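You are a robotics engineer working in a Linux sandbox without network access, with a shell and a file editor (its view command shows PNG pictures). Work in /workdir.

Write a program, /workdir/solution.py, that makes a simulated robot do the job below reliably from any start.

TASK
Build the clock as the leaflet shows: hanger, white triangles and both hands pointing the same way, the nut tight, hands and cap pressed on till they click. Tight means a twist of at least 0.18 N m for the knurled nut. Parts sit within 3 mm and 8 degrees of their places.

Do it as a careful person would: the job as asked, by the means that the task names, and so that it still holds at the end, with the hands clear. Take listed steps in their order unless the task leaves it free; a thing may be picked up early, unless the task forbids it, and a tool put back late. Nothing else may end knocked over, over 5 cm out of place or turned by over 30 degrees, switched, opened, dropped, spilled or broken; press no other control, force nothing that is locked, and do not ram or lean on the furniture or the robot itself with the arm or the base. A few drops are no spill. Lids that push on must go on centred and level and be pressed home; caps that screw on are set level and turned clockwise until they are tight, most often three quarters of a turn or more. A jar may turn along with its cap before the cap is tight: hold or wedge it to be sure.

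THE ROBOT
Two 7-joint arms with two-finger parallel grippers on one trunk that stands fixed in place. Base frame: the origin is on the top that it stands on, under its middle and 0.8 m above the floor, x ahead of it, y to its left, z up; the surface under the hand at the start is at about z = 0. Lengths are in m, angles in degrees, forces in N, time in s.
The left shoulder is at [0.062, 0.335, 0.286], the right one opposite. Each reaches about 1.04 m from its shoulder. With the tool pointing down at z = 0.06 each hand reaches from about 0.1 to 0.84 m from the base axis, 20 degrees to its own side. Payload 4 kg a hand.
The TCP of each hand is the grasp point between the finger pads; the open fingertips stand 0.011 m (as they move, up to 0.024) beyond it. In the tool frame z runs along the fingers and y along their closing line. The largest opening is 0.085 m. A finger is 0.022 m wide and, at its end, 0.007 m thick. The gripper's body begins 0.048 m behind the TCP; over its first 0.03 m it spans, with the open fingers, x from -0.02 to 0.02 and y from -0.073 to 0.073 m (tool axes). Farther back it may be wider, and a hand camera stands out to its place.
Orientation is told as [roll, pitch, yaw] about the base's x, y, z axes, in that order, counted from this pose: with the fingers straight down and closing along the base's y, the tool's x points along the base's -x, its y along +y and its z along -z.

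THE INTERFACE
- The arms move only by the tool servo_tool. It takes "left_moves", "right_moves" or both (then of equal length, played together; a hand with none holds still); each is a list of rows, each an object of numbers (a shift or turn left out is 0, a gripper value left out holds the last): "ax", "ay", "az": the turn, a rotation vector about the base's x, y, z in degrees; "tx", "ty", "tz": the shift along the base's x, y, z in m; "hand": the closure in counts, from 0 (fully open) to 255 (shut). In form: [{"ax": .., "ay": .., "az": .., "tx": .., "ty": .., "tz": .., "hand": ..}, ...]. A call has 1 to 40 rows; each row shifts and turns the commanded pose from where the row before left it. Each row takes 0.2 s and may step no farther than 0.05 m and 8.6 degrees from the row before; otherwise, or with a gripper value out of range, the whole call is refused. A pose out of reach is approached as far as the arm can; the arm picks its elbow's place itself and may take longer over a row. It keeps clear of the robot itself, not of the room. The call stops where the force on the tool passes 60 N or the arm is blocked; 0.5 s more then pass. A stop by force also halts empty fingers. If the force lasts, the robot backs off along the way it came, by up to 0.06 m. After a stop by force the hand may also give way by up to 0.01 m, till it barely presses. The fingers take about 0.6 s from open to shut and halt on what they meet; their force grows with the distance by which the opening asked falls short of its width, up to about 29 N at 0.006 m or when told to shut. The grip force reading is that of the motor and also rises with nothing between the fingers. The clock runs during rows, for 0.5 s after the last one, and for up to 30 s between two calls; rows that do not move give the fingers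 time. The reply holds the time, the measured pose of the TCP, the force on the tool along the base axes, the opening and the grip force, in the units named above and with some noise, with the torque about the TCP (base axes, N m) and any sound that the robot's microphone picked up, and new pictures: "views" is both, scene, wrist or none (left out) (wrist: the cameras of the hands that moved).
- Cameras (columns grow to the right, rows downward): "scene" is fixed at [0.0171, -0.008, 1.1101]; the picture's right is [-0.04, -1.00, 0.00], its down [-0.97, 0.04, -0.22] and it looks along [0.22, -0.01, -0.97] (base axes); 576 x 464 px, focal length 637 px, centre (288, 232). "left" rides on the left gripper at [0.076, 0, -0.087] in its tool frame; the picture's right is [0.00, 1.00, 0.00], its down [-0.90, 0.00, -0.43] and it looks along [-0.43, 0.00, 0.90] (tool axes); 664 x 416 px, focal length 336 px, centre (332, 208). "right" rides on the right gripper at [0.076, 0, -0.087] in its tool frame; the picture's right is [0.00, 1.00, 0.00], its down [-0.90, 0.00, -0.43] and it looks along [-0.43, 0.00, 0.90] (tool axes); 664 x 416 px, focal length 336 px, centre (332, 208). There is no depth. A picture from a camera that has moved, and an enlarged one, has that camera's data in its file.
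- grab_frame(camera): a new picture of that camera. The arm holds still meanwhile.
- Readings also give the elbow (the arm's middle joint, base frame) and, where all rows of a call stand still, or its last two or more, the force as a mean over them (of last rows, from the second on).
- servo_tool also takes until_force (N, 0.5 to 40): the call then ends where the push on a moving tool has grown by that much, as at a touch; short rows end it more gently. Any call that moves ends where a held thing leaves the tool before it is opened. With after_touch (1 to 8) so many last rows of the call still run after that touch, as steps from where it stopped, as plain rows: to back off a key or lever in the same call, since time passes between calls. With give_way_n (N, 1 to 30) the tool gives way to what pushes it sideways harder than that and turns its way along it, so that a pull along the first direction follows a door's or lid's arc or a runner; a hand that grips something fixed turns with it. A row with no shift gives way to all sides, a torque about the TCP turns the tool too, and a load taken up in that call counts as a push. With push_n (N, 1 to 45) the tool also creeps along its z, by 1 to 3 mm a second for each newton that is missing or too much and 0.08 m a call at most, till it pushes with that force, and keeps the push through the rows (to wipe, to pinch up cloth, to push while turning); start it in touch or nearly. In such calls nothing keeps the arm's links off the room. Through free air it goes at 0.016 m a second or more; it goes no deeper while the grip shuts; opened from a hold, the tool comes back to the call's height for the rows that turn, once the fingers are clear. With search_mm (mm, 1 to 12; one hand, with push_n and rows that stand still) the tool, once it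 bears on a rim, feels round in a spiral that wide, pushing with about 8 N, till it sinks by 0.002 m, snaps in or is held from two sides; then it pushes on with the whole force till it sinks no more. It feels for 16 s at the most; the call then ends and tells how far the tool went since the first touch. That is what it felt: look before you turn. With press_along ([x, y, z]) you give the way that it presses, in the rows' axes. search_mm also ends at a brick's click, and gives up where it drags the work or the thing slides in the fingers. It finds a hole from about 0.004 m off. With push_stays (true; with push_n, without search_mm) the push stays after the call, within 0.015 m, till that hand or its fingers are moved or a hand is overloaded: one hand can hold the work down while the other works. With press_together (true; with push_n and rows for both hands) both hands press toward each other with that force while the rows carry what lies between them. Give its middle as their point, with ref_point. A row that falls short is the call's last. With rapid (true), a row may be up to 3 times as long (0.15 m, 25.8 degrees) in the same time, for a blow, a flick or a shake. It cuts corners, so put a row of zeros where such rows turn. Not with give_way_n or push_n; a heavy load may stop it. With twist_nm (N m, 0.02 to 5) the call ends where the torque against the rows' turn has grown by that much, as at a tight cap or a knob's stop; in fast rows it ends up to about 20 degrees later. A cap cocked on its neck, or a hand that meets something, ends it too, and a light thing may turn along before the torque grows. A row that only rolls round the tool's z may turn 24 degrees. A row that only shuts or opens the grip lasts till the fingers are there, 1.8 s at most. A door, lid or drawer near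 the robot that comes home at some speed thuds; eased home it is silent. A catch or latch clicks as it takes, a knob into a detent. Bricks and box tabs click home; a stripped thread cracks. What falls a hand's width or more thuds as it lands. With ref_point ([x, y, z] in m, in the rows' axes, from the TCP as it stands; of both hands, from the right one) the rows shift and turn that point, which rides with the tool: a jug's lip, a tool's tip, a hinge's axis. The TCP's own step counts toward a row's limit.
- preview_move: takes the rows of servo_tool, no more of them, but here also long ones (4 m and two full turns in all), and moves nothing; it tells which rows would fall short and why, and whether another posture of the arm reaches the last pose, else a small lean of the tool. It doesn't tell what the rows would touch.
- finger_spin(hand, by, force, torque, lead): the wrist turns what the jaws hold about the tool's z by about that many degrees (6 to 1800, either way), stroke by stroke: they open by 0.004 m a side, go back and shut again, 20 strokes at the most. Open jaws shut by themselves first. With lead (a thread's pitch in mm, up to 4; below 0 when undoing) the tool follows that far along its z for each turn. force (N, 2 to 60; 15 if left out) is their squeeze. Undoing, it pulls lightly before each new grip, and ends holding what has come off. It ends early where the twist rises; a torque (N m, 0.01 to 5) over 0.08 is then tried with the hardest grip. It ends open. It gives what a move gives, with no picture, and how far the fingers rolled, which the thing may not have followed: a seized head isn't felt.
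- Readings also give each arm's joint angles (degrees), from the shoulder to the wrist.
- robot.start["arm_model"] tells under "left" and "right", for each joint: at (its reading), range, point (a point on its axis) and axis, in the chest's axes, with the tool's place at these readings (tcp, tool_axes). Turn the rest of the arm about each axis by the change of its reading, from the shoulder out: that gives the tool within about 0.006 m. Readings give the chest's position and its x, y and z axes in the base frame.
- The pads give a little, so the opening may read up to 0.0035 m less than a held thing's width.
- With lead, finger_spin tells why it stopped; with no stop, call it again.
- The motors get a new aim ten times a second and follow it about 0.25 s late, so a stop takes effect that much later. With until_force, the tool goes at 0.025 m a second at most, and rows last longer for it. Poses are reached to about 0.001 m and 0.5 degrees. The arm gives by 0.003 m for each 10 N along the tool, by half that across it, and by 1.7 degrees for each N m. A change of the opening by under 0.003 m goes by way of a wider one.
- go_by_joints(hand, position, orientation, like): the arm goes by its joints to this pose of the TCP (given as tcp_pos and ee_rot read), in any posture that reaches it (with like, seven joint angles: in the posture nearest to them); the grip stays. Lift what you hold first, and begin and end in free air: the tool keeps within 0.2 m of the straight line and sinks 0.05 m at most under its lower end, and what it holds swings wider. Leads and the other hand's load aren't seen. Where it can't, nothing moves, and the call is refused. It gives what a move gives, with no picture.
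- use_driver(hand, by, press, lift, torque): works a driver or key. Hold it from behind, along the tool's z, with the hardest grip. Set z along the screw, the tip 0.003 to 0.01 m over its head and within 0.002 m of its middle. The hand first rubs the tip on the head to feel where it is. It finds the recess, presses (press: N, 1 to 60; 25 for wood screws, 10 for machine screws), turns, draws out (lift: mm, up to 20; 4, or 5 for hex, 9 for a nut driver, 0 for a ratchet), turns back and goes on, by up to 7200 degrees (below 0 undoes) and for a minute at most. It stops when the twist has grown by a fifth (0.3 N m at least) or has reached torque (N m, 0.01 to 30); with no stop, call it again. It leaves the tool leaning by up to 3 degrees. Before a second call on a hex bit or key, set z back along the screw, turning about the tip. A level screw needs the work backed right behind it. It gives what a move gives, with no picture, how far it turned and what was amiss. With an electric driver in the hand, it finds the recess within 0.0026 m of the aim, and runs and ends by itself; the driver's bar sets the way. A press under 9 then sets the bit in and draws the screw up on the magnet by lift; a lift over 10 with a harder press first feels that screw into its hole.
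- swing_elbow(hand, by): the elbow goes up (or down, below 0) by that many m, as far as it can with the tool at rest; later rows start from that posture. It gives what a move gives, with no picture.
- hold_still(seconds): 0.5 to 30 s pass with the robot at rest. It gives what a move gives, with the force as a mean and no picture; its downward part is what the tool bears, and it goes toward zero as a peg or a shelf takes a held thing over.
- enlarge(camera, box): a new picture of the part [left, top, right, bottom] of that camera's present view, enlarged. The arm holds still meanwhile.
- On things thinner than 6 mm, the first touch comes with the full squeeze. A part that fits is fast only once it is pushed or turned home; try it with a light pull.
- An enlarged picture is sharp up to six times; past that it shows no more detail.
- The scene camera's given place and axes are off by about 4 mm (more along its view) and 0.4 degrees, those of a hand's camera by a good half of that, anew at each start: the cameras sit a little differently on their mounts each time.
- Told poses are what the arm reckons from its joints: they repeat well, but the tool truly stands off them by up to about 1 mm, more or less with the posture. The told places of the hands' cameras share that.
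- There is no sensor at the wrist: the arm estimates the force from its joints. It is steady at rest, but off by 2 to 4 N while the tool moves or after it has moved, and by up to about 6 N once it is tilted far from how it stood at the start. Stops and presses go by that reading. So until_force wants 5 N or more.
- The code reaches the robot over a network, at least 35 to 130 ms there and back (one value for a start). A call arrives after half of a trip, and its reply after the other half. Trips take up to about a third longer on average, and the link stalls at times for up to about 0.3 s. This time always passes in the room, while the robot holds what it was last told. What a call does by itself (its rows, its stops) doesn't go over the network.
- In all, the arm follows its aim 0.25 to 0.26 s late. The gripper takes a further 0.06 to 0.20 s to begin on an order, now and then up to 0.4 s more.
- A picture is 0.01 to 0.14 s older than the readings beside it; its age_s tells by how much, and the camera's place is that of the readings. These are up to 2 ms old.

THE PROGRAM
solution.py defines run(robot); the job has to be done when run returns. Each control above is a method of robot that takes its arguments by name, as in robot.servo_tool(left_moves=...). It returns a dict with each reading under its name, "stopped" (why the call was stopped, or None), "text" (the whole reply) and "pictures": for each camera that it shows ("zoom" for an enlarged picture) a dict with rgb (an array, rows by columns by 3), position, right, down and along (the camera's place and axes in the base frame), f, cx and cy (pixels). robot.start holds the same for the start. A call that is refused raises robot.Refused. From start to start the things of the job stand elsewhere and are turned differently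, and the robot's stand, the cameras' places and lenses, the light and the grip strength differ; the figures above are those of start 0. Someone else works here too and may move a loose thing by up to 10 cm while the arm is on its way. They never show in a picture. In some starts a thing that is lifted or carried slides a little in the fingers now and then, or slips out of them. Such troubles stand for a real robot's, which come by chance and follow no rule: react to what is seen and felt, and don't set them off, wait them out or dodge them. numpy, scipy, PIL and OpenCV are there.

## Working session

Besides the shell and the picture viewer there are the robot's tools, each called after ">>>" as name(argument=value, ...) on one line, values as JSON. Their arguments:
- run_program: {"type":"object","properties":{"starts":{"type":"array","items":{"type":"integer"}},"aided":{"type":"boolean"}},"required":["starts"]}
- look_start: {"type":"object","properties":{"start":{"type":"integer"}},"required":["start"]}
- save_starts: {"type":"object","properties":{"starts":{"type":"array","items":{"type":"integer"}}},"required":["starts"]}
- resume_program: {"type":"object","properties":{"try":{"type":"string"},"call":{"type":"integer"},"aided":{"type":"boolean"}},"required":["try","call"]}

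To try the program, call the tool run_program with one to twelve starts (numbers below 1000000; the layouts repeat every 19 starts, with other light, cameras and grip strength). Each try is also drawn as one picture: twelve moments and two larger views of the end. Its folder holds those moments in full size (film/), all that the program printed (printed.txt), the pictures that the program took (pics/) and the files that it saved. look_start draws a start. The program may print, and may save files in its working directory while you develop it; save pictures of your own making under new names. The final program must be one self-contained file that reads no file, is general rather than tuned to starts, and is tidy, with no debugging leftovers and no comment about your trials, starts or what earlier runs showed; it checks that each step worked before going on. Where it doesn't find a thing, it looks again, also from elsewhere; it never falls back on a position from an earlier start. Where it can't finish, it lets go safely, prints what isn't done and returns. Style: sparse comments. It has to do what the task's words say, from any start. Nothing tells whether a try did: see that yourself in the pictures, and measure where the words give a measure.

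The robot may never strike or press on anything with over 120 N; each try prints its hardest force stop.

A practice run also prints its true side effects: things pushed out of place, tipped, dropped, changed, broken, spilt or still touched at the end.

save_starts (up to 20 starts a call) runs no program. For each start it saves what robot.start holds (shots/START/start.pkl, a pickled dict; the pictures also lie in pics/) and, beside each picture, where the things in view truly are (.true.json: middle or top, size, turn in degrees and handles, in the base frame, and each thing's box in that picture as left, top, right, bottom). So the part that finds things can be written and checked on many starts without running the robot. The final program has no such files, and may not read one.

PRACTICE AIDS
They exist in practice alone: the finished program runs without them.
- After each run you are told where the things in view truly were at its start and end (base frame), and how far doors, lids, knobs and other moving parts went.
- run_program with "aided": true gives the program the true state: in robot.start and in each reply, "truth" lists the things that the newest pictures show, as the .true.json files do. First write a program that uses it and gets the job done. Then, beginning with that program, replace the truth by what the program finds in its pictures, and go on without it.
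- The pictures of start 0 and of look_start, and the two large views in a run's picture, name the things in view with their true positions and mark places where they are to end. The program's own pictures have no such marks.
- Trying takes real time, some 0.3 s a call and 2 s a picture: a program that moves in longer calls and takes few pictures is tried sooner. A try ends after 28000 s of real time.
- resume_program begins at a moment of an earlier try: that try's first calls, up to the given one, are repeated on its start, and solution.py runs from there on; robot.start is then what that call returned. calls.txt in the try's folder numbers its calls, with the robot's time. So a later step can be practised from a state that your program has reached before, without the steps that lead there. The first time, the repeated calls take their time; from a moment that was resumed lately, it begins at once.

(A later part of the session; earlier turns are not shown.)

```bash
cd /workdir; cat src/c_arm.py src/a_base.py
```

```text
# ---------------------------------------------------------------- the arms

class Link:
    """The line to the robot; keeps the newest readings."""

    def __init__(self, robot):
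        self.robot = robot
        self.readings = dict(robot.start)
        self.sounds = []

    def call(self, name, **arguments):
        reply = getattr(self.robot, name)(**arguments)
        if name != 'preview_move':
            self.readings.update(reply)
            self.sounds += re.findall(r'heard: ([^;\n]*)', reply['text'])
            if reply['stopped']: print('   stop', name, reply['stopped'][:110])  #dbg
        return reply

    def move_together(self, targets, step=.04, **options):
        """Straight lines for one or both arms; targets maps each arm to its place and orientation."""
        shifts = {arm: np.r_[p - arm.aim, turn_between(arm.aim_R, R)] for arm, (p, R) in targets.items()}
        for arm in targets:
            arm.parked = False
        n = max(max(math.ceil(norm(s[:3]) / step), math.ceil(norm(s[3:]) / 8), 1) for s in shifts.values())
        for first in range(0, n, 39):
            count = min(39, n - first)
            still = [{}] if first + count == n and not options else []
            reply = self.call('servo_tool', **options, **{
                arm.name + '_moves': [row(s / n)] * count + still for arm, s in shifts.items()})
            if reply['stopped'] or 'out of reach' in reply['text']:
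                if not reply['stopped']: print('   OOR', re.findall(r'.{0,70}out of reach.{0,200}', reply['text']), [a.q for a in targets])  #dbg
                for arm, s in shifts.items():
                    way = unit(s[:3])
                    on_line = "row's line" in (reply['stopped'] or '')
                    arm.aim = arm.aim + way * (way @ (arm.p - arm.aim)) if on_line else arm.p
                    arm.aim_R = arm.aim_R if on_line and norm(s[3:]) < .1 else arm.R
                return False, reply
        for arm, (p, R) in targets.items():
            arm.aim, arm.aim_R = np.array(p, float), R
        return True, reply


def row(shift):
    return dict(zip(('tx', 'ty', 'tz', 'ax', 'ay', 'az'), map(float, shift)))


class Arm:
    def __init__(self, link, name):
        self.link, self.name = link, name
        self.side = 1 if name == 'left' else -1
        model = link.readings['arm_model'][name]
        chest = np.array(link.readings['chest position'])
        self.at, self.range = np.array(model['at']), np.array(model['range'])
        self.points = np.array(model['point']) + chest
        self.axes = np.array([unit(np.array(a)) for a in model['axis']])
        self.tcp, self.tool_axes = np.array(model['tcp']) + chest, np.array(model['tool_axes']).T
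        _, self.upright, joints, axes = self.forward(np.zeros(7))
        self.signs = np.sign([a[1 if i % 2 else 2] for i, a in enumerate(axes)])
        self.shoulder = at_height(joints[0], joints[1][2])
        self.lengths = np.diff([*joints[1::2, 2], self.forward(np.zeros(7))[0][2]])
        self.mount, self.ground = np.zeros(6), None
        self.load, self.least_gap = np.zeros((0, 3)), 0
        self.parked = False
        self.sync()
        self.lens = View(link.readings['pictures'][name], self.mount)
        self.brackets = [self.pose.inverse() @ self.lens.told]

    p = property(lambda self: np.array(self.reading('tcp_pos')))
    q = property(lambda self: np.array(self.reading('joint angles')))
    gap = property(lambda self: self.reading('finger_gap'))
    force = property(lambda self: np.array(self.reading('ft_force')))
    R = property(lambda self: Rotation.from_euler('xyz', self.reading('ee_rot'), degrees=True).as_matrix() @ DOWN)
    pose = property(lambda self: Pose(self.p, self.R))

    @property
    def bracket(self):
        """The camera's told pose in the tool's axes. The first sample is taken before the arm has come to rest."""
        samples = self.brackets[1:] or self.brackets
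        return Pose(np.mean([b.p for b in samples], 0), Rotation.from_matrix([b.R for b in samples]).mean().as_matrix())

    def reading(self, key):
        return self.link.readings[f'{self.name}_{key}']

    def sync(self):
        self.aim, self.aim_R = self.p, self.R

    def trim(self):
        """In free air: takes the aim to be near where the tool is, so that the next move makes up for the error."""
        self.aim = self.aim + .7 * (self.p - self.aim)

    def forward(self, q):
        R, t, joints, axes = np.eye(3), np.zeros(3), [], []
        for point, axis, change in zip(self.points, self.axes, q - self.at):
            joints.append(R @ point + t)
            axes.append(R @ axis)
            step = turn(axis, change)
            R, t = R @ step, t + R @ (point - step @ point)
        return R @ self.tcp + t, R @ self.tool_axes, np.array(joints), np.array(axes)

    def postures(self, p, R, swivels=(0, 20, -20, 45, -45)):
        """Joint angles that reach a pose, as (strain, angles), the easiest first."""
        upper, fore, hand = self.lengths
        wrist = p - hand * R[:, 2] - self.shoulder
        n, far = unit(wrist), norm(wrist)
        if not .2 < far < .71:
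            return []
        along = (upper ** 2 - fore ** 2 + far ** 2) / (2 * far)
        found = []
        for swivel in swivels:
            elbow = n * along + turn(n, swivel) @ unit(Z - n * n[2]) * math.sqrt(upper ** 2 - along ** 2)
            s = 1 if elbow[:2] @ wrist[:2] >= 0 else -1
            a = [heading(s * elbow), s * angle(Z, elbow)]
            F = turn(Z, a[0]) @ turn(Y, a[1])
            forearm = F.T @ (wrist - elbow)
            a += [heading(forearm), angle(Z, forearm)]
            M = (F @ turn(Z, a[2]) @ turn(Y, a[3])).T @ R @ self.upright.T
            s = 1 if M[0, 2] >= -.3 * abs(M[1, 2]) else -1
            a += [heading(s * M[:, 2]), s * angle(Z, M[:, 2]), heading(s * M[2] * [-1, 1, 1])]
            q = self.signs * a
            room = np.minimum(q - self.range[:, 0], self.range[:, 1] - q)
            if room.min() > 3:
                strain = abs(swivel) / 40 + np.sum(np.maximum(0, 20 - room)) / 20 + max(0, 18 - abs(q[5])) / 12
                found.append((strain, q))
        return sorted(found, key=lambda f: f[0])

    def line(self, p, R=None, step=.04, **options):
        R = self.aim_R if R is None else R
        return self.link.move_together({self: (p, R)}, step, **options)[0]

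    def shift(self, by, **options):
        return self.line(self.aim + by, **options)

    def follow(self, poses):
        """Runs through the poses without stopping."""
        rows, p, R = [], self.aim, self.aim_R
        for pose in poses:
            shift = np.r_[pose.p - p, turn_between(R, pose.R)]
            n = max(math.ceil(norm(shift[:3]) / .04), math.ceil(norm(shift[3:]) / 8), 1)
            rows += [row(shift / n)] * n
            p, R = pose.p, pose.R
        self.parked = False
        for first in range(0, len(rows), 40):
            reply = self.link.call('servo_tool', **{self.name + '_moves': rows[first:first + 40]})
            if reply['stopped'] or 'out of reach' in reply['text']:
                print('   follow', re.findall(r'.{60}out of reach.{100}', reply['text']))  #dbg
                self.sync()
                return False
        self.aim, self.aim_R = p, R
        return True

    def can_go(self, p):
        reply = self.link.call('preview_move', **{self.name + '_moves': [row(p - self.aim)]})
        if 'fall short' in reply['text']: print('   short', reply['text'][:200])  #dbg
        return 'fall short' not in reply['text']

    def swing(self, p, R, q):
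        try:
            reply = self.link.call('go_by_joints', hand=self.name, position=list(map(float, p)),
                                   orientation=angles_of(R), like=list(map(float, q)))
        except self.link.robot.Refused as refusal:
            print('   refused', refusal)  #dbg
            return False
        self.parked = False
        if reply['stopped'] or norm(self.p - p) > .004:
            self.sync()
            return False
        self.aim, self.aim_R = np.array(p, float), R
        return True

    def set_gap(self, gap):
        self.link.call('servo_tool', **{self.name + '_moves': [{'hand': counts(gap)}]})

    def touch_down(self, by, force=6, expected=math.inf, step=.002):
        """Moves on until something is met; True if it was. The force estimate wanders,
        so a touch short of the expected way counts only when it is felt twice at one place."""
        start, end, reached = self.aim, self.aim + by, -1
        for _ in range(4):
            if self.line(end, step=step, until_force=force):
                return False
            before, reached = reached, (self.p - start) @ unit(by)
            if reached > min(expected, norm(by) - .001) or reached < before + .0007:
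                break
        return True

    def stir_down(self, depth, radius, force=6):
        """Sinks slowly while circling, so that a part resting on a rim finds its way in; False if it was held up."""
        turns = max(2, round(depth / .001))
        t = np.linspace(0, 1, min(6 * turns, 39) + 1)
        r = radius * np.minimum(1, np.minimum(t, 1 - t) * turns * 2)
        path = np.c_[r * np.cos(2 * np.pi * turns * t), r * np.sin(2 * np.pi * turns * t), -depth * t]
        rows = [row(shift) for shift in np.diff(path, axis=0)]
        stopped = self.link.call('servo_tool', until_force=force, **{self.name + '_moves': rows})['stopped']
        self.aim = self.p if stopped else self.aim - depth * Z
        return not stopped

    def look(self, at=None, span=.06):
        """A picture from the hand's camera; given a place, enlarged to show about span metres round it."""
        if at is None:
            picture = self.link.call('grab_frame', camera=self.name)['pictures'][self.name]
        else:
            wide = self.lens
            wide.told = self.pose @ self.bracket
            wide.set_mount(self.mount)
            size = vec(*wide.hidden.shape[::-1])
            half = size / 2 / np.clip(size[1] / (span * wide.scale(at)), 1, 6)
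            middle = np.clip(wide.project(at), half, size - half)
            box = [float(v) for v in (*(middle - half), *(middle + half))]
            picture = self.link.call('enlarge', camera=self.name, box=box)['pictures']['zoom']
        view = View(picture, self.mount, self.ground)
        settled = view.told @ self.bracket.inverse()
        self.link.readings[self.name + '_tcp_pos'] = settled.p
        self.link.readings[self.name + '_ee_rot'] = angles_of(settled.R)
        return view


def creep(targets, way=-Z, steps=(.006, .003, 0)):
    """Brings each arm to its pose in short steps along a way, taking out the error as it goes; False if held up."""
    for back in steps:
        aims = {arm: (pose.p - way * back, pose.R) for arm, pose in targets.items()}
        if not next(iter(targets)).link.move_together(aims)[0] or any((arm.aim - arm.p) @ way > .0022 for arm in targets):
            print('   creep held', back, [(arm.aim - arm.p) * 1e3 for arm in targets], [arm.force for arm in targets])  #dbg
            return False
        for arm in targets:
            arm.trim()
    return True


def taper(x0, x1, inner, outer0, outer1, near, far, step):
    """Points on a box that widens in y from near to far, which count back from the fingertips."""
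    ticks = [np.linspace(0, 1, math.ceil(size / step) + 1) for size in (x1 - x0, outer1 - inner, far - near)]
    grid = np.stack(np.meshgrid(*ticks), -1).reshape(-1, 3)
    u, v, w = grid[(grid % 1 == 0).any(1)].T
    return np.c_[x0 + u * (x1 - x0), inner + v * (outer0 + w * (outer1 - outer0) - inner), -near - w * (far - near)]


@cache
def finger_links(gap):
    g = gap / 2
    links = [taper(-.011, .011, g, g + .007, g + .007, 0, .019, .006),
             taper(-.0135, .0135, g, g + .007, g + .02, .019, .038, .009),
             taper(-.0135, .0135, g, g + .02, g + .032, .038, .048, .012),
             taper(-.0135, .0135, g, g + .032, g + .036, .048, .064, .012),
             taper(-.0195, .0195, g + .002, g + .011, g + .014, .0405, .064, .008)]
    return [link * (1, side, 1) + tip_length(gap) * Z for link in links for side in (1, -1)]


@cache
def gripper(gap):
    """Points on the hand, its camera and its wrist in the tool's axes, and the room that each should have."""
    body = [taper(x0, x1, -y, y, y, near, far, far / 7) + tip_length(gap) * Z for x0, x1, y, near, far in (
        (-.0195, .0195, .066, .066, .1), (-.0375, .0375, .05, .1, .15), (.035, .095, .03, .095, .135),
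        (-.042, .042, .042, .15, .33))]
    points = np.concatenate(finger_links(gap) + body)
    return points, np.interp(tip_length(gap) - points[:, 2], (0, .05, .2), (.0007, .002, .012))

"""Builds the poured-paint clock of the leaflet with two arms and their hand cameras."""
import copy
import math
import re
from collections import namedtuple
from dataclasses import dataclass, field
from functools import cache, cached_property

import cv2
import numpy as np
from scipy import ndimage
from scipy.optimize import least_squares
from scipy.spatial.transform import Rotation

X, Y, Z = np.eye(3)
DOWN = np.diag([-1.0, 1.0, -1.0])


class Failed(Exception):
    """A step could not be done."""


# ---------------------------------------------------------------- geometry

def vec(*values):
    return np.array(values, float)


def norm(v):
    return float(np.linalg.norm(v))


def unit(v):
    return v / max(norm(v), 1e-12)


def wrap(degrees):
    return (degrees + 180) % 360 - 180


def turn(axis, degrees=1.0):
    return cv2.Rodrigues(np.asarray(axis, float) * math.radians(degrees))[0]


def turn_between(R0, R1):
    return Rotation.from_matrix(R1 @ R0.T).as_rotvec(degrees=True)


def heading(v):
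    return math.degrees(math.atan2(v[1], v[0]))


def angle(u, v):
    return math.degrees(math.atan2(norm(np.cross(u, v)), u @ v))


def align(u, v):
    """The shortest turn that takes direction u to direction v."""
    axis = np.cross(u, v)
    return turn(unit(axis) if norm(axis) > 1e-9 else X, angle(u, v))


def tool(yaw, lean=0.0):
    """Fingers down. A positive lean tips the tool about its closing line so that its camera rises."""
    return turn(Z, yaw) @ turn(Y, lean) @ DOWN


def angles_of(R):
    return Rotation.from_matrix(R @ DOWN).as_euler('xyz', degrees=True).tolist()


def at_height(p, z):
    return vec(p[0], p[1], z)


def tip_length(gap):
    """How far the fingertips stand beyond the TCP."""
    return float(np.interp(gap, [0, .015, .022, .035, .045, .065, .085],
                           [.0235, .0239, .0237, .0227, .0213, .0172, .0105]))


def counts(gap):
    return round(float(np.interp(gap, [0, .0045, .0154, .0221, .032, .0451, .0653, .0851],
                                 [255, 240, 210, 190, 160, 120, 60, 0])))
```

```bash
cd /workdir; cat src/d_bench.py src/b_kit.py; cat devtail.py
```

```text
# ---------------------------------------------------------------- what stands on the bench

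@dataclass
class Solid:
    """A box, or if round an upright oval cylinder."""
    pose: Pose
    half: np.ndarray
    round: bool = False

    def distance(self, points):
        local = np.abs(self.pose.local(points))
        over = local - self.half
        if self.round:
            k, slope = (np.hypot(*(local[:, :2] / self.half[:2] ** n).T) + 1e-9 for n in (1, 2))
            over = np.c_[k * (k - 1) / slope, over[:, 2]]
        return np.linalg.norm(np.maximum(over, 0), axis=1) + np.minimum(over.max(1), 0)


def block(frame, x, y, half_x, half_y, bottom, top, round=False):
    return Solid(frame @ Pose(vec(x, y, (bottom + top) / 2)), vec(half_x, half_y, (top - bottom) / 2), round)


def distance(solids, points):
    return np.min([s.distance(points) for s in solids] + [np.ones(len(points))], 0)


BASE = Pose(np.zeros(3))
TABLE = block(BASE, 0, 0, 2, 2, -1, 0)
MAST = [block(BASE, 0, 0, .053, .053, 0, .09, True), block(BASE, -.01, 0, .087, .036, .075, .11),
        block(BASE, .012, 0, .035, .035, 0, 1.2, True)]


@dataclass(eq=False)
class Part:
    kind: Kind
    pose: Pose
    support: float = 1.0
    placed: bool = False

    middle = property(lambda self: self.pose(self.kind.middle))
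    trust = property(lambda self: self.support - .15 * (10 < self.pose.tilt < 170) + self.placed)

    def solids(self):
        kind, spare = self.kind, .001 if self.placed else .003
        r = kind.width / 2 + spare
        solids = [block(self.pose, 0, 0, r, r, 0, kind.height, True)]
        if kind.length:
            solids.append(block(self.pose, kind.length / 2, 0, kind.length / 2, .012 if kind is HANGER else .006, 0, .002))
        return solids


class Clutter:
    """Cups, pots and tools beside the board: space is free where some picture shows bare table behind it."""
    CORNER, CELL, SIZE = vec(.14, -.6, .004), .006, (76, 200, 16)

    def __init__(self):
        self.seen, self.free = np.zeros((2, *self.SIZE), bool)
        self.room = np.ones(self.SIZE, np.float32)

    def carve(self, view, board):
        cells = self.CORNER + self.CELL * np.moveaxis(np.indices(self.SIZE), 0, -1).reshape(-1, 3)
        bare = cv2.morphologyEx(view.colours['table'].astype(np.uint8), cv2.MORPH_OPEN, np.ones((3, 3), np.uint8))
        bare = cv2.morphologyEx(bare, cv2.MORPH_CLOSE, cv2.getStructuringElement(cv2.MORPH_ELLIPSE, (19, 19)))
        pixels = view.project(cells)
        x, y, _ = board.pose.local(cells).T
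        shown = view.shows(pixels) & (board.distance(cells * (1, 1, 0)) > .004) & ((x < 0) | (np.abs(y) > .24))
        u, v = pixels[shown].astype(int).T
        self.seen.flat[shown] = True
        self.free.flat[np.flatnonzero(shown)[bare[v, u] > 0]] = True
        solid = np.logical_and.accumulate(self.seen & ~self.free, 2)
        self.room = (ndimage.distance_transform_edt(~solid) * self.CELL).astype(np.float32)

    def distance(self, points):
        cells = (points - self.CORNER) / self.CELL
        inside = np.clip(cells, 0, np.array(self.SIZE) - 1)
        return self.room[tuple(np.round(inside).astype(int).T)] + self.CELL * np.linalg.norm(cells - inside, axis=1)


class Bench:
    """The kit's board and all that is known to lie about; frame is the foot of the movement's shaft."""

    def __init__(self, frame):
        self.frame = frame
        self.face = frame @ Pose(vec(.065, .2, FACE_BOTTOM))
        self.clutter = Clutter()
        self.parts = [Part(kind, frame @ Pose(vec(x, y, BLOCK_TOP), turn(Z, 90)))
                      for kind, x, y in ((HANGER, .118, -.058), (RUBBER, -.118, .08), (STEEL, -.118, .015))]

    board = property(lambda self: block(self.frame, 0, .05, .155, .26, -.01, BOARD_TOP))

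    def seat(self, z):
        return self.frame @ Pose(z * Z)

    def floors(self):
        """Surfaces whose height is known well, so that fingertips may come close."""
        return [TABLE, self.board] + [block(self.frame, *b, 0, BLOCK_TOP) for b in (
            (.118, -.035, .007, .03), (-.118, .08, .012, .014), (-.118, .015, .007, .013))]

    def fixtures(self, face=None):
        f, face = self.frame, face or self.face
        leaflet = f @ Pose(vec(.16, .06, 0), turn(Y, 23))
        return [block(f, 0, 0, .041, .063, 0, MOVEMENT_TOP), block(f, 0, 0, .004, .004, 0, .103, True),
                *(block(f, .0235, y, .0045, .0015, 0, .057) for y in (-.014, .014)),
                *(block(f, 0, y, .041, .006, 0, FACE_BOTTOM) for y in (-.057, .057)),
                *(block(f, x, -.175, .008, .008, 0, .019, True) for x in (-.06, -.01, .04, .09)),
                block(f, .065, .2, .028, .048, 0, FACE_BOTTOM), block(face, 0, 0, .072, .105, 0, .006, True),
                block(leaflet, .08, 0, .08, .22, 0, .295), *MAST]

    def things(self, but=None, face=None):
        return self.fixtures(face) + [s for part in self.parts if part is not but for s in part.solids()]

    def levels(self):
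        """Heights at which something flat could lie, each with the solid that it would lie on."""
        stacked = [s for part in self.parts if part.placed for s in part.solids()]
        return [(s.pose.p[2] + s.half[2], s) for s in self.floors() + self.fixtures()[:-4] + stacked]

    def bears(self, solid, kind, pose):
        """Whether a part could lie flat on the solid at this pose, clear of all that stands higher."""
        feet = pose(np.array([kind.middle, kind.middle + kind.length / 2 * X]))
        higher = [s for s in self.floors() + self.fixtures() if s.pose.p[2] + s.half[2] > feet[0, 2] and s.half[0] > .005]
        return (solid.distance(feet - kind.middle).min() < .003
                and distance(higher, pose(kind.points) * (1, 1, 0) + feet[0, 2] * Z).min() > -.003)

    def on_shaft(self, p):
        return norm((p - self.frame.p)[:2]) < .008

    def loose(self, kind):
        return [part for part in self.parts if part.kind is kind and not part.placed]

    def could_lie_at(self, p):
        x, y, _ = self.frame.local(p)
        return -.04 < p[0] and abs(p[1]) < .52 and x < (.175 if abs(y - .06) < .21 else .24)

    def could_rest(self, part):
        """Whether a part seen at this pose would lie on something, and not inside it."""
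        points = part.pose(part.kind.points)
        room = distance(self.floors() + self.things(), points).min()
        return distance(self.floors() + self.fixtures(), part.middle[None])[0] > -.0045 and room < .006

    def free_spots(self, size):
        """Level places with room round them, clear of the face both before and after it is fitted."""
        spots = self.frame(np.array([(x, y, BOARD_TOP) for x in np.arange(-.12, .121, .02)
                                     for y in np.arange(-.18, .281, .02)]))
        solids = self.things() + self.floors()[2:] + [block(pose, 0, 0, .085, .118, -.1, .1, True)
                                                      for pose in (self.seat(0), self.face)]
        room = distance(solids, spots + .005 * Z)
        return [(spot, r) for spot, r in zip(spots, room) if r > size]


# ---------------------------------------------------------------- choosing a grip

@dataclass
class Grasp:
    arm: Arm
    pose: Pose
    opening: float
    direct: bool
    cost: float

    def back(self, by):
        return self.pose.p - by * self.pose.R[:, 2]

    @property
    def hover(self):
        return self.back(float(np.clip((.115 - self.pose.p[2]) / -self.pose.R[2, 2], .09, .18)))


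def effort(arm, p, R):
    """The cost of bringing an arm to a pose, and the joint angles there."""
    options = [(strain + np.abs(q - arm.q)[:6].max() / 200 + abs(q[6] - arm.q[6]) / 500, q)
               for strain, q in arm.postures(p, R)]
    return min(options, key=lambda o: o[0], default=(math.inf, None))


def crowding(bench, solids, pose, opening, spared):
    """The cost of having the hand at a pose: infinite if it would touch a known thing, high if near the clutter."""
    points, room = gripper(opening)
    points, spare = pose(points), 1
    for solid in solids:
        spare = min(spare, (solid.distance(points) - room).min())
        if spare < 0:
            return math.inf
    if (distance(bench.floors(), points) - room).min() < 0:
        return math.inf
    away = np.linalg.norm(points - spared, axis=1) > .022
    clutter = (bench.clutter.distance(points) - room)[away].min()
    return np.interp(spare, (0, .002, .01), (2.2, .8, 0)) + 6 * np.clip(1 - clutter / .012, 0, 1.5)


def plan_grasp(bench, arms, part, goal=None, shunned=(), face=None, present=None):
    """The best way to take a part. A direct grip runs along its axis, fit for assembly; any other is for moving it.
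    present: a grasp that a hand already stands ready for."""
    kind, pose = part.kind, part.pose
    centre = pose(vec(.004 * (kind is HANGER), 0, np.mean(kind.grip)))
    solids = sorted((s.distance(centre[None])[0], i, s) for i, s in enumerate(bench.things(part, face)))
    solids = [s for far, _, s in solids if far < (.36 if s.pose.p[2] > .04 else .12)]
    ways = []
    for spin in range(0, 360, 180 if kind is HANGER else 10):
        leans = range(-165, 181, 15) if spin % 20 == 0 or pose.tilt > 10 else ()
        for lean, roll in [(a, b) for a in (0, 9, -9) for b in (0, 5, -5)] + [(a, 0) for a in leans if a]:
            R = pose.R @ tool(spin, lean) @ turn(X, roll)
            slant, askew = angle(-R[:, 2], Z), abs(R[2, 1])
            cost = slant / 60 + 3 * askew + abs(math.sin(math.radians(spin))) * bool(kind.length)
            cost += abs(lean) / 12 if abs(lean) < 10 else 4 + max(abs(lean) - 60, 0) / 20 + abs(lean) / 100
            cost += abs(roll) / 8 + .6 * (present is not None and norm(turn_between(present.pose.R, R)) > 4)
            if slant <= 71 and askew < (.8 if abs(lean) < 10 else .3):
                ways.append((cost, spin, abs(lean) < 10, R))
    best = None
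    for cost, spin, direct, R in sorted(ways, key=lambda w: w[0]):
        if best and cost > best.cost:
            break
        if any(norm(p - centre) < .02 and norm(turn_between(R, bad)) < 25 for p, bad in shunned):
            continue
        able = [arm for arm in arms if arm.postures(centre - .02 * R[:, 2], R) and (
            not (direct and goal and kind.length) or arm.postures(goal.p + .03 * Z, goal.R @ tool(spin)))]
        grip = able and fit_fingers(bench, solids, kind, centre, R, direct)
        if not grip:
            continue
        extra, tool_pose, opening = grip
        hidden = distance(solids, np.linspace(centre + .01 * Z, tool_pose(vec(.076, 0, -.13)), 30)).min() < 0
        for arm in able:
            grasp = Grasp(arm, tool_pose, opening, direct, cost + extra + 2 * hidden)
            grasp.cost += effort(arm, grasp.hover, R)[0] + .4 * arm.parked + max(-.8 * arm.side * centre[1], 0)
            if grasp.cost < (best.cost if best else math.inf):
                best = grasp
    return best


def fit_fingers(bench, solids, kind, centre, R, direct):
    """Where on the pads the part should lie so that the hand clears everything: a cost, the tool's pose, the opening."""
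    way_out = np.linspace(centre + .012 * Z, centre - .07 * R[:, 2], 8)
    if not bench.on_shaft(centre) and distance(solids, way_out).min() < min(kind.width / 2, .007):
        return None
    deepest = np.mean(kind.grip) - kind.tips if direct else .005
    shallowest = deepest - min(.0035, kind.grip[1] - kind.tips - .0011) if direct else .0015
    floors, best = bench.floors(), None
    for extra, spare in ((0, .013), (.7, .007)):
        opening = round(kind.width + spare, 4)
        corners = np.array([(x, side * (gap / 2 + y), tip_length(gap)) for x in np.linspace(-.011, .011, 9)
                            for side in (1, -1) for y in (0, .007) for gap in (kind.width, opening)])
        for x in (0, .003, -.003, .006, -.006) + (.0085, -.0085) * (not direct):
            if best and best[0] < extra + abs(x) * 130:
                continue
            poses = [(h, Pose(centre - R @ vec(x, 0, tip_length(kind.width) - h), R))
                     for h in np.linspace(deepest, shallowest, 5)]
            poses = [(h, pose) for h, pose in poses if distance(floors, pose(corners)).min() > .0007]
            for h, pose in poses[::2] if direct else poses[:1]:
                cost = extra + abs(x) * 130 + (deepest - h) * (900 if kind is STEEL else 250) + crowding(bench, solids, pose, opening, centre)
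                if cost < (best[0] if best else math.inf):
                    best = cost, pose, opening
                if cost < math.inf:
                    break
    return best


def plan_set_down(bench, arm, kind, held, tried):
    """The tool's pose for letting go of a part on a free spot, as near to upright as the hand can turn it."""
    opening = round(kind.width + .008, 4)
    points = gripper(opening)[0]
    stable = (0, 47, 90) if kind is STUD else (0, 90)
    ways = []
    for lean in np.arange(-44, 68, .5):
        R = tool(0, lean)
        tilt = angle(R @ held.axis, Z)
        foot, hand = (held(kind.points) @ R[2]).min(), ((points @ R[2]) - gripper(opening)[1]).min()
        drop = max(0, foot - hand)
        tipping = kind is STUD and tilt < 20
        ways.append((tilt / 45 + min(abs(tilt - s) for s in stable) / 10 + drop / (.0005 if tipping else .004),
                     lean, min(foot, hand)))
    _, lean, low = min(ways)
    options = []
    for spot, room in bench.free_spots(.02):
        for yaw in range(0, 360, 30):
            R = tool(yaw, lean)
            p = at_height(spot - R @ held(kind.middle), spot[2] - low)
            cost = norm(p - arm.p) * 3 + 40 * max(0, .05 - room) + angle(R[:, 0], arm.R[:, 0]) / 200
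            options.append((cost + sum(norm(p - q) < .04 for q in tried), p, R))
    solids, best = bench.things(), (math.inf, None)
    for cost, p, R in sorted(options, key=lambda o: o[0]):
        if cost > best[0]:
            break
        part = Pose(p, R)(held(kind.points))
        on_board = bench.board.distance(part * (1, 1, 0) + (BOARD_TOP - .008) * Z).max() < -.005
        if on_board and distance(solids + bench.floors()[2:], part).min() > .008 and arm.postures(p, R):
            cost += effort(arm, p + .1 * Z, R)[0] + crowding(bench, solids, Pose(p + .001 * Z, R), opening, p)
            best = min(best, (cost, Pose(p, R)), key=lambda b: b[0])
    return best[1]


# ---------------------------------------------------------------- the kit

BOARD_TOP, BLOCK_TOP, MOVEMENT_TOP, FACE_BOTTOM, FACE_TOP = .009, .017, .053, .059, .065
BUSH_TOP, HOUR_SHAFT_TOP, SHAFT_TOP = .0773, .089, .103


@dataclass(eq=False)
class Kind:
    """A sort of part. Its origin is the bottom of its axis, and a blade or strap runs along its x."""
    name: str
    shape: Shape
    colours: tuple
    area: tuple  # of its patch of colour, mm2
    width: float
    height: float
    grip: tuple  # the heights between which the pads can take it
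    tips: float  # the height that the fingertips go down to
    length: float = 0.0
    two_sided: bool = False
    squeeze: float = .007
    bore: Shape = None

    middle = property(lambda self: self.height / 2 * Z)
    size = property(lambda self: max(self.width / 2, self.height / 2, self.length))

    @cached_property
    def points(self):
        turned = [np.c_[oval(r, r, n=12), np.full(12, z)] for r, z in self.shape.profile]
        flat = self.shape.lines[::4, :3]
        return np.concatenate([*turned, flat, flat * (1, 1, 0)])


def clock_hand(bore, root, knee, wide, tip):
    blade = plate([(0, -root), (knee, -wide), (tip, 0), (knee, wide), (0, root)], 0, 2)
    return Shape([(7.35, 0), (7.5, 9.5), (7.2, 10)], bore, [blade], rims=[(7.35, 0), (7.35, 10)])


HANGER = Kind('hanger', Shape(outlines=[outline([(-11.7, -11.8), (57.7, -11.8), (57.7, 11.8), (-11.7, 11.8)], 2),
                                        outline(oval(4.75, 4.75), 2), outline(oval(5.3, 5.3, (46, 0)), 2)]),
              ('grey',), (700, 2300), .024, .002, (0, .002), -.002, .058, True, bore=Shape([(11.7, 0), (11.7, 2)], 4.75, rims=[]))
RUBBER = Kind('rubber washer', Shape([(16.85, 0), (16.85, 4)], 4.6),
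              ('red',), (350, 1400), .034, .004, (0, .004), -.0005, 0, True, .0045,
              Shape([(16.85, 0), (16.85, 4)], 4.6, rims=[]))
STEEL = Kind('steel washer', Shape([(10.7, 0), (10.7, 2)], rims=[(10.7, 2), (4.8, 2)]),
             ('grey',), (130, 600), .022, .002, (0, .002), -.003, 0, True, .004)
NUT = Kind('knurled nut', Shape([(12.55, 0), (12.7, 9)], 4.45),
           ('gold', 'white'), (60, 1000), .025, .009, (0, .009), .0015, two_sided=True)
STUD = Kind('stud', Shape([(1.5, 0), (2.5, 2), (2.5, 6), (7, 6), (7, 14.6), (5.6, 16)]),
            ('grey', 'white'), (70, 420), .014, .016, (.006, .0146), .0075)
HOUR = Kind('hour hand', clock_hand(3.1, 2.05, 26.8, 5.9, 38),
            ('orange',), (70, 800), .015, .01, (0, .01), .003, .038)
MINUTE = Kind('minute hand', clock_hand(2, 2.8, 42, 4, 60),
              ('grey', 'white'), (110, 900), .015, .01, (0, .01), .003, .06)
CAP = Kind('cap', Shape([(6.5, 0), (6.5, 8), (5.2, 9.6), (3, 10.6), (0, 11)], rims=[(6.5, 0), (2, 0), (6.5, 5.1), (6.5, 8)]),
           ('gold',), (35, 330), .013, .011, (0, .008), .0015)
LOOSE = {NUT: 1, STUD: 4, HOUR: 1, MINUTE: 1, CAP: 1}

SHAFT = [(4, 0), (4, 24.3), (2.8, 24.3), (2.8, 34.9), (2.1, 36), (1.6, 36), (1.6, 48.9), (.9, 50)]
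MOVEMENT = Shape(SHAFT, outlines=[outline([(11.2, y - 5.05), (25.2, y), (11.2, y + 5.05)], .2) for y in (-19.6, 19.6)])
STUD_HOLES = [vec(.058, 0, 0), vec(0, -.088, 0), vec(-.058, 0, 0), vec(0, .088, 0)]
HOLE = Shape(outlines=[outline(oval(2.8, 2.8, n=20), 6)])
FACE = Shape(outlines=[outline(oval(72, 105, n=96), 4, step=5), outline([(30, -8.2), (48.5, 0), (30, 8.2)], 6.2)]
             + [outline(oval(2.8, 2.8, hole[:2] * 1000, 12), 6) for hole in STUD_HOLES])


def face_patch(hole):
    """The stud hole and the nearest stretch of the face's rim, with the hole as origin."""
    rim = outline(oval(72, 105, -1000 * hole[:2], 320), 4)
    return Shape(outlines=[rim[np.linalg.norm(rim[:, :2], axis=1) < .028], HOLE.lines, HOLE.lines])


def shaft_above(level, hub=False):
    """What still shows of the shaft when parts are stacked on it up to a height."""
    cut = (level - MOVEMENT_TOP) * 1000
    rest = [(r, z) for r, z in SHAFT if z > cut]
    return Shape([(rest[0][0], cut)] + rest, outlines=[outline(oval(7.35, 7.35), cut)] * hub, rims=rest)


def painted(view, kind):
    return np.any([view.colours[c] for c in kind.colours], 0)


def blobs(view, colours, area, extent, level, alone=0.0):
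    """Places of the patches of a colour whose area (mm2) and extent (m) lie within bounds.
    alone: the share of a patch's surroundings that must be bare wood."""
    found = []
    for colour in colours:
        mask = (view.colours[colour] & (view.hidden == 0)).astype(np.uint8)
        mask = cv2.morphologyEx(mask, cv2.MORPH_OPEN, np.ones((2, 2), np.uint8))
        _, _, stats, centres = cv2.connectedComponentsWithStats(mask)
        for (_, _, w, h, count), centre in zip(stats[1:], centres[1:]):
            p = view.on_level(centre, level)
            scale = view.scale(p)
            if area[0] < count * (1000 / scale) ** 2 < area[1] and extent[0] < max(w, h) / scale < extent[1]:
                ring = oval(.6 * w + .012 * scale, .6 * h + .012 * scale, centre)
                ring = ring[view.shows(ring)].astype(int)
                bare = view.colours['table'][ring[:, 1], ring[:, 0]].sum() / max(len(ring), 1)
                if bare >= alone:
                    found.append((-bare, len(found), p))
    return [p for *_, p in sorted(found)]


def leanings(kind):
    tilts = {0: 1, 22: 6, 45: 10, 68: 12, 90: 12}
    if not kind.two_sided:
        tilts.update({135: 8, 180: 1})
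    return [turn(turn(Z, 360 * i / n) @ Y, tilt) for tilt, n in tilts.items() for i in range(n)]


FREE = (8, 8, 8, 20, 20, 10)


def identify(view, kind, middle, radius):
    """The best pose of a part whose middle, or hub, lies within radius of a place."""
    within, shape = painted(view, kind), kind.shape
    if kind is HANGER:
        flat = [Pose(middle, turn(Z, a)) for a in range(0, 360, 6)]
        sloping = [Pose(middle, turn(Z, a) @ turn(Y, b)) for a in range(0, 360, 10) for b in (-25, 25)]
        starts = [pose for poses in (flat, sloping) for _, pose in sweep(view, shape, poses, radius, .001, within)[:3]]
    else:
        poses = [Pose(middle - R @ kind.middle, R) for R in leanings(kind)]
        starts = [pose for _, pose in sweep(view, shape.body(), poses[:1], radius, within=within)
                  + sweep(view, shape.body(), poses[1:], radius, within=within)[:5]]
        if kind.length:
            hubs = starts[:1] + [refine([view], shape.body(), pose, FREE).pose for pose in starts[1:4]]
            hubs += [hub @ Pose(kind.height * Z, turn(X, 180)) for hub in hubs]
            spun = [sweep(view, shape, [hub @ Pose(0 * Z, turn(Z, a)) for a in range(0, 360, 5)], .002, .0009, within)
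                    for hub in hubs]
            starts = [pose for s in spun for _, pose in s[:1]]
    reaches = (2.5, 2, 1.5, 1, .6, .4, .25, .25) if kind.length else (1.2, .8, .6, .4, .25, .25)
    fits = [refine([view], shape, pose, FREE, reaches) for pose in starts]
    flat_bonus = .4 if kind is STEEL else .15
    best = max(fits, key=lambda fit: fit.gain + flat_bonus * abs(fit.gain) * (fit.pose.tilt < 10),
               default=Fit(Pose(middle)))
    return best if suits_colour(view, kind, best.pose) else Fit(best.pose)


def suits_colour(view, kind, pose):
    r = .38 * kind.width
    pixels = view.project(pose(np.c_[oval(r, r), np.full(28, .7 * kind.height)]))
    pixels = pixels[view.shows(pixels)]
    return len(pixels) > 6 and view.sample(painted(view, kind).astype(np.float32), pixels[None]).mean() > .4


# ======================================================== development harness
import os, pickle, time, sys, traceback, builtins
np.set_printoptions(precision=4, suppress=True, linewidth=200)
_n = [0]
def DEBUG(tag, view, shape, fit):
    im = np.ascontiguousarray(view.rgb).copy(); im[view.hidden > 0] //= 2
    _, px, w, _ = view.trace(shape, fit.pose)
    for p, ww in zip(px, w):
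        cv2.line(im, tuple(np.clip((p - ww * 1.5) * 16, -1e6, 1e6).astype(int)), tuple(np.clip((p + ww * 1.5) * 16, -1e6, 1e6).astype(int)), (0, 255, 0), 1, cv2.LINE_AA, 4)
    cv2.putText(im, f'{tag} {fit.support:.2f}', (3, 24), 0, .8, (0, 255, 255), 2)
    _n[0] += 1; os.makedirs('dbg', exist_ok=True)
    cv2.imwrite(f'dbg/{_n[0]:03d}_{tag}.jpg', im[..., ::-1])
    pickle.dump(dict(told=(view.told.p, view.told.R), camera=(view.camera.p, view.camera.R), f=view.f, centre=view.centre, ground=view.ground, pose=(fit.pose.p, fit.pose.R), rgb=cv2.imencode('.png', view.rgb)[1], hidden=cv2.imencode('.png', view.hidden)[1]), open(f'dbg/{_n[0]:03d}_{tag}.pkl', 'wb'))
class _P(pickle.Pickler):
    def persistent_id(self, o):
        if o is _P.robot: return 'robot'
        if isinstance(o, (Kind, Shape)):
            for k, v in globals().items():
                if v is o: return k
        if isinstance(o, type) and globals().get(o.__name__) is o and o.__name__ in 'Builder Link Arm View Pose Bench Clutter Part Shape Solid'.split(): return o.__name__
class _U(pickle.Unpickler):
    def persistent_load(self, k): return _P.robot if k == 'robot' else globals()[k]
def run(robot):
    _P.robot = robot; t0 = time.time(); log = open('log.txt', 'w', buffering=1); say = builtins.print
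    globals()['print'] = lambda *a: say(*a, file=log)
    first = 0
    if 'arm_model' in robot.start and robot.start['clock'] < 1: b = Builder(robot)
    else:
        import glob
        f = [f for f in glob.glob('/workdir/runs/*/state_*.pkl') if f.endswith(f"_{robot.start['clock']}.pkl") and f.split('/')[3].split('_')[1] == os.getcwd().split('_')[-1]]
        f = sorted(f)[-1]; b = _U(open(f, 'rb')).load(); first = int(f.split('state_')[1].split('_')[0]); say('resumed', f); b.__dict__.setdefault('clicked', {HOUR} if first > 12 else set())
    steps = b.steps(); out = []
    for i, (name, step) in list(enumerate(steps))[first:LAST]:
        try: step()
        except Exception as e:
            print(traceback.format_exc()); say('FAILED', name, repr(e)); break
        b.link.call('hold_still', seconds=.5)
        print('DONE', name, b.link.readings['clock'], round(time.time() - t0), 'cpu', round(time.process_time()))
        _P(open(f"state_{i + 1}_{b.link.readings['clock']}.pkl", 'wb')).dump(b)
    else: say('all done', b.link.readings['clock'], round(time.time() - t0))
    b.stand_clear()
```

```bash
cd /workdir; ls runs | tail -30 | tr '\n' ' '; echo; grep -h -A3 "   spin\|   nut \|holder" runs/02[0-4]*/log.txt | cut -c1-420 | grep -v "^--" | grep "spin\|nut \|holder\|stop" | tail -50; cat lg.sh
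```

```text
018_start14 018_start15 018_start18 018_start2 018_start3 018_start7 018_start8 018_start9 019_start10 019_start5 019_start6 020_start10 020_start12 020_start5 020_start6 021_start6 022_start12 023_start10 023_start12 023_start5 023_start6 024_start10 024_start12 024_start5 024_start6 025_start10 026_start10 027_start10 028_start12 029_start10 
  holder right 33
   nut [0.3343 0.0401 0.0716] s0.79
   spin ['fingers rolled: 1030.0\nstrokes: 6'] [0.3346 0.0411 0.0946] 150 []
   spin ['fingers rolled: 950.0\nstrokes: 6'] [0.334  0.0411 0.0933] 100 []
   stop finger_spin it turns too hard, or the strokes slip, at about 0.24 N m
   spin ['fingers rolled: 213.0\nstrokes: 4\nstopped: it turns too hard, or the strokes slip, at about 0.24 N m'] [0.3353 0.042  0.0933] -138 []
   nut [0.3364 0.0417 0.0636] s0.73
DONE tightening the nut 714.5 1879 cpu 31
   spin ['fingers rolled: 360.0\nstrokes: 3'] [ 0.3325 -0.061   0.0988] -160 []
  seated knurled nut off [0.6 0.6 0. ] yaw 0.0 tilt 0.0 [0.68 0.51 0.21 0.24 0.13]
DONE knurled nut 491.1 933 cpu 37
  holder left 33
   nut [ 0.3344 -0.0616  0.0706] s0.76
   spin ['fingers rolled: 920.0\nstrokes: 6'] [ 0.3361 -0.0602  0.0947] 180 []
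   spin ['fingers rolled: 900.0\nstrokes: 6'] [ 0.3356 -0.0598  0.0933] 180 []
   stop finger_spin the twist at the wrist rose to the torque asked for
   spin ['fingers rolled: 126.0\nstrokes: 3\nstopped: the twist at the wrist rose to the torque asked for'] [ 0.3355 -0.0603  0.0932] -99 []
   nut [ 0.3355 -0.0598  0.0652] s0.69
DONE tightening the nut 689.5 1780 cpu 38
#!/bin/bash
# lg.sh RUN START [from-pattern] [n]
grep -v -e '   scan' -e 'force on the tool changed' /workdir/runs/$1_start$2/log.txt | sed -n "/${3:-.}/,\$p" | cut -c1-170 | head -${4:-40}
```

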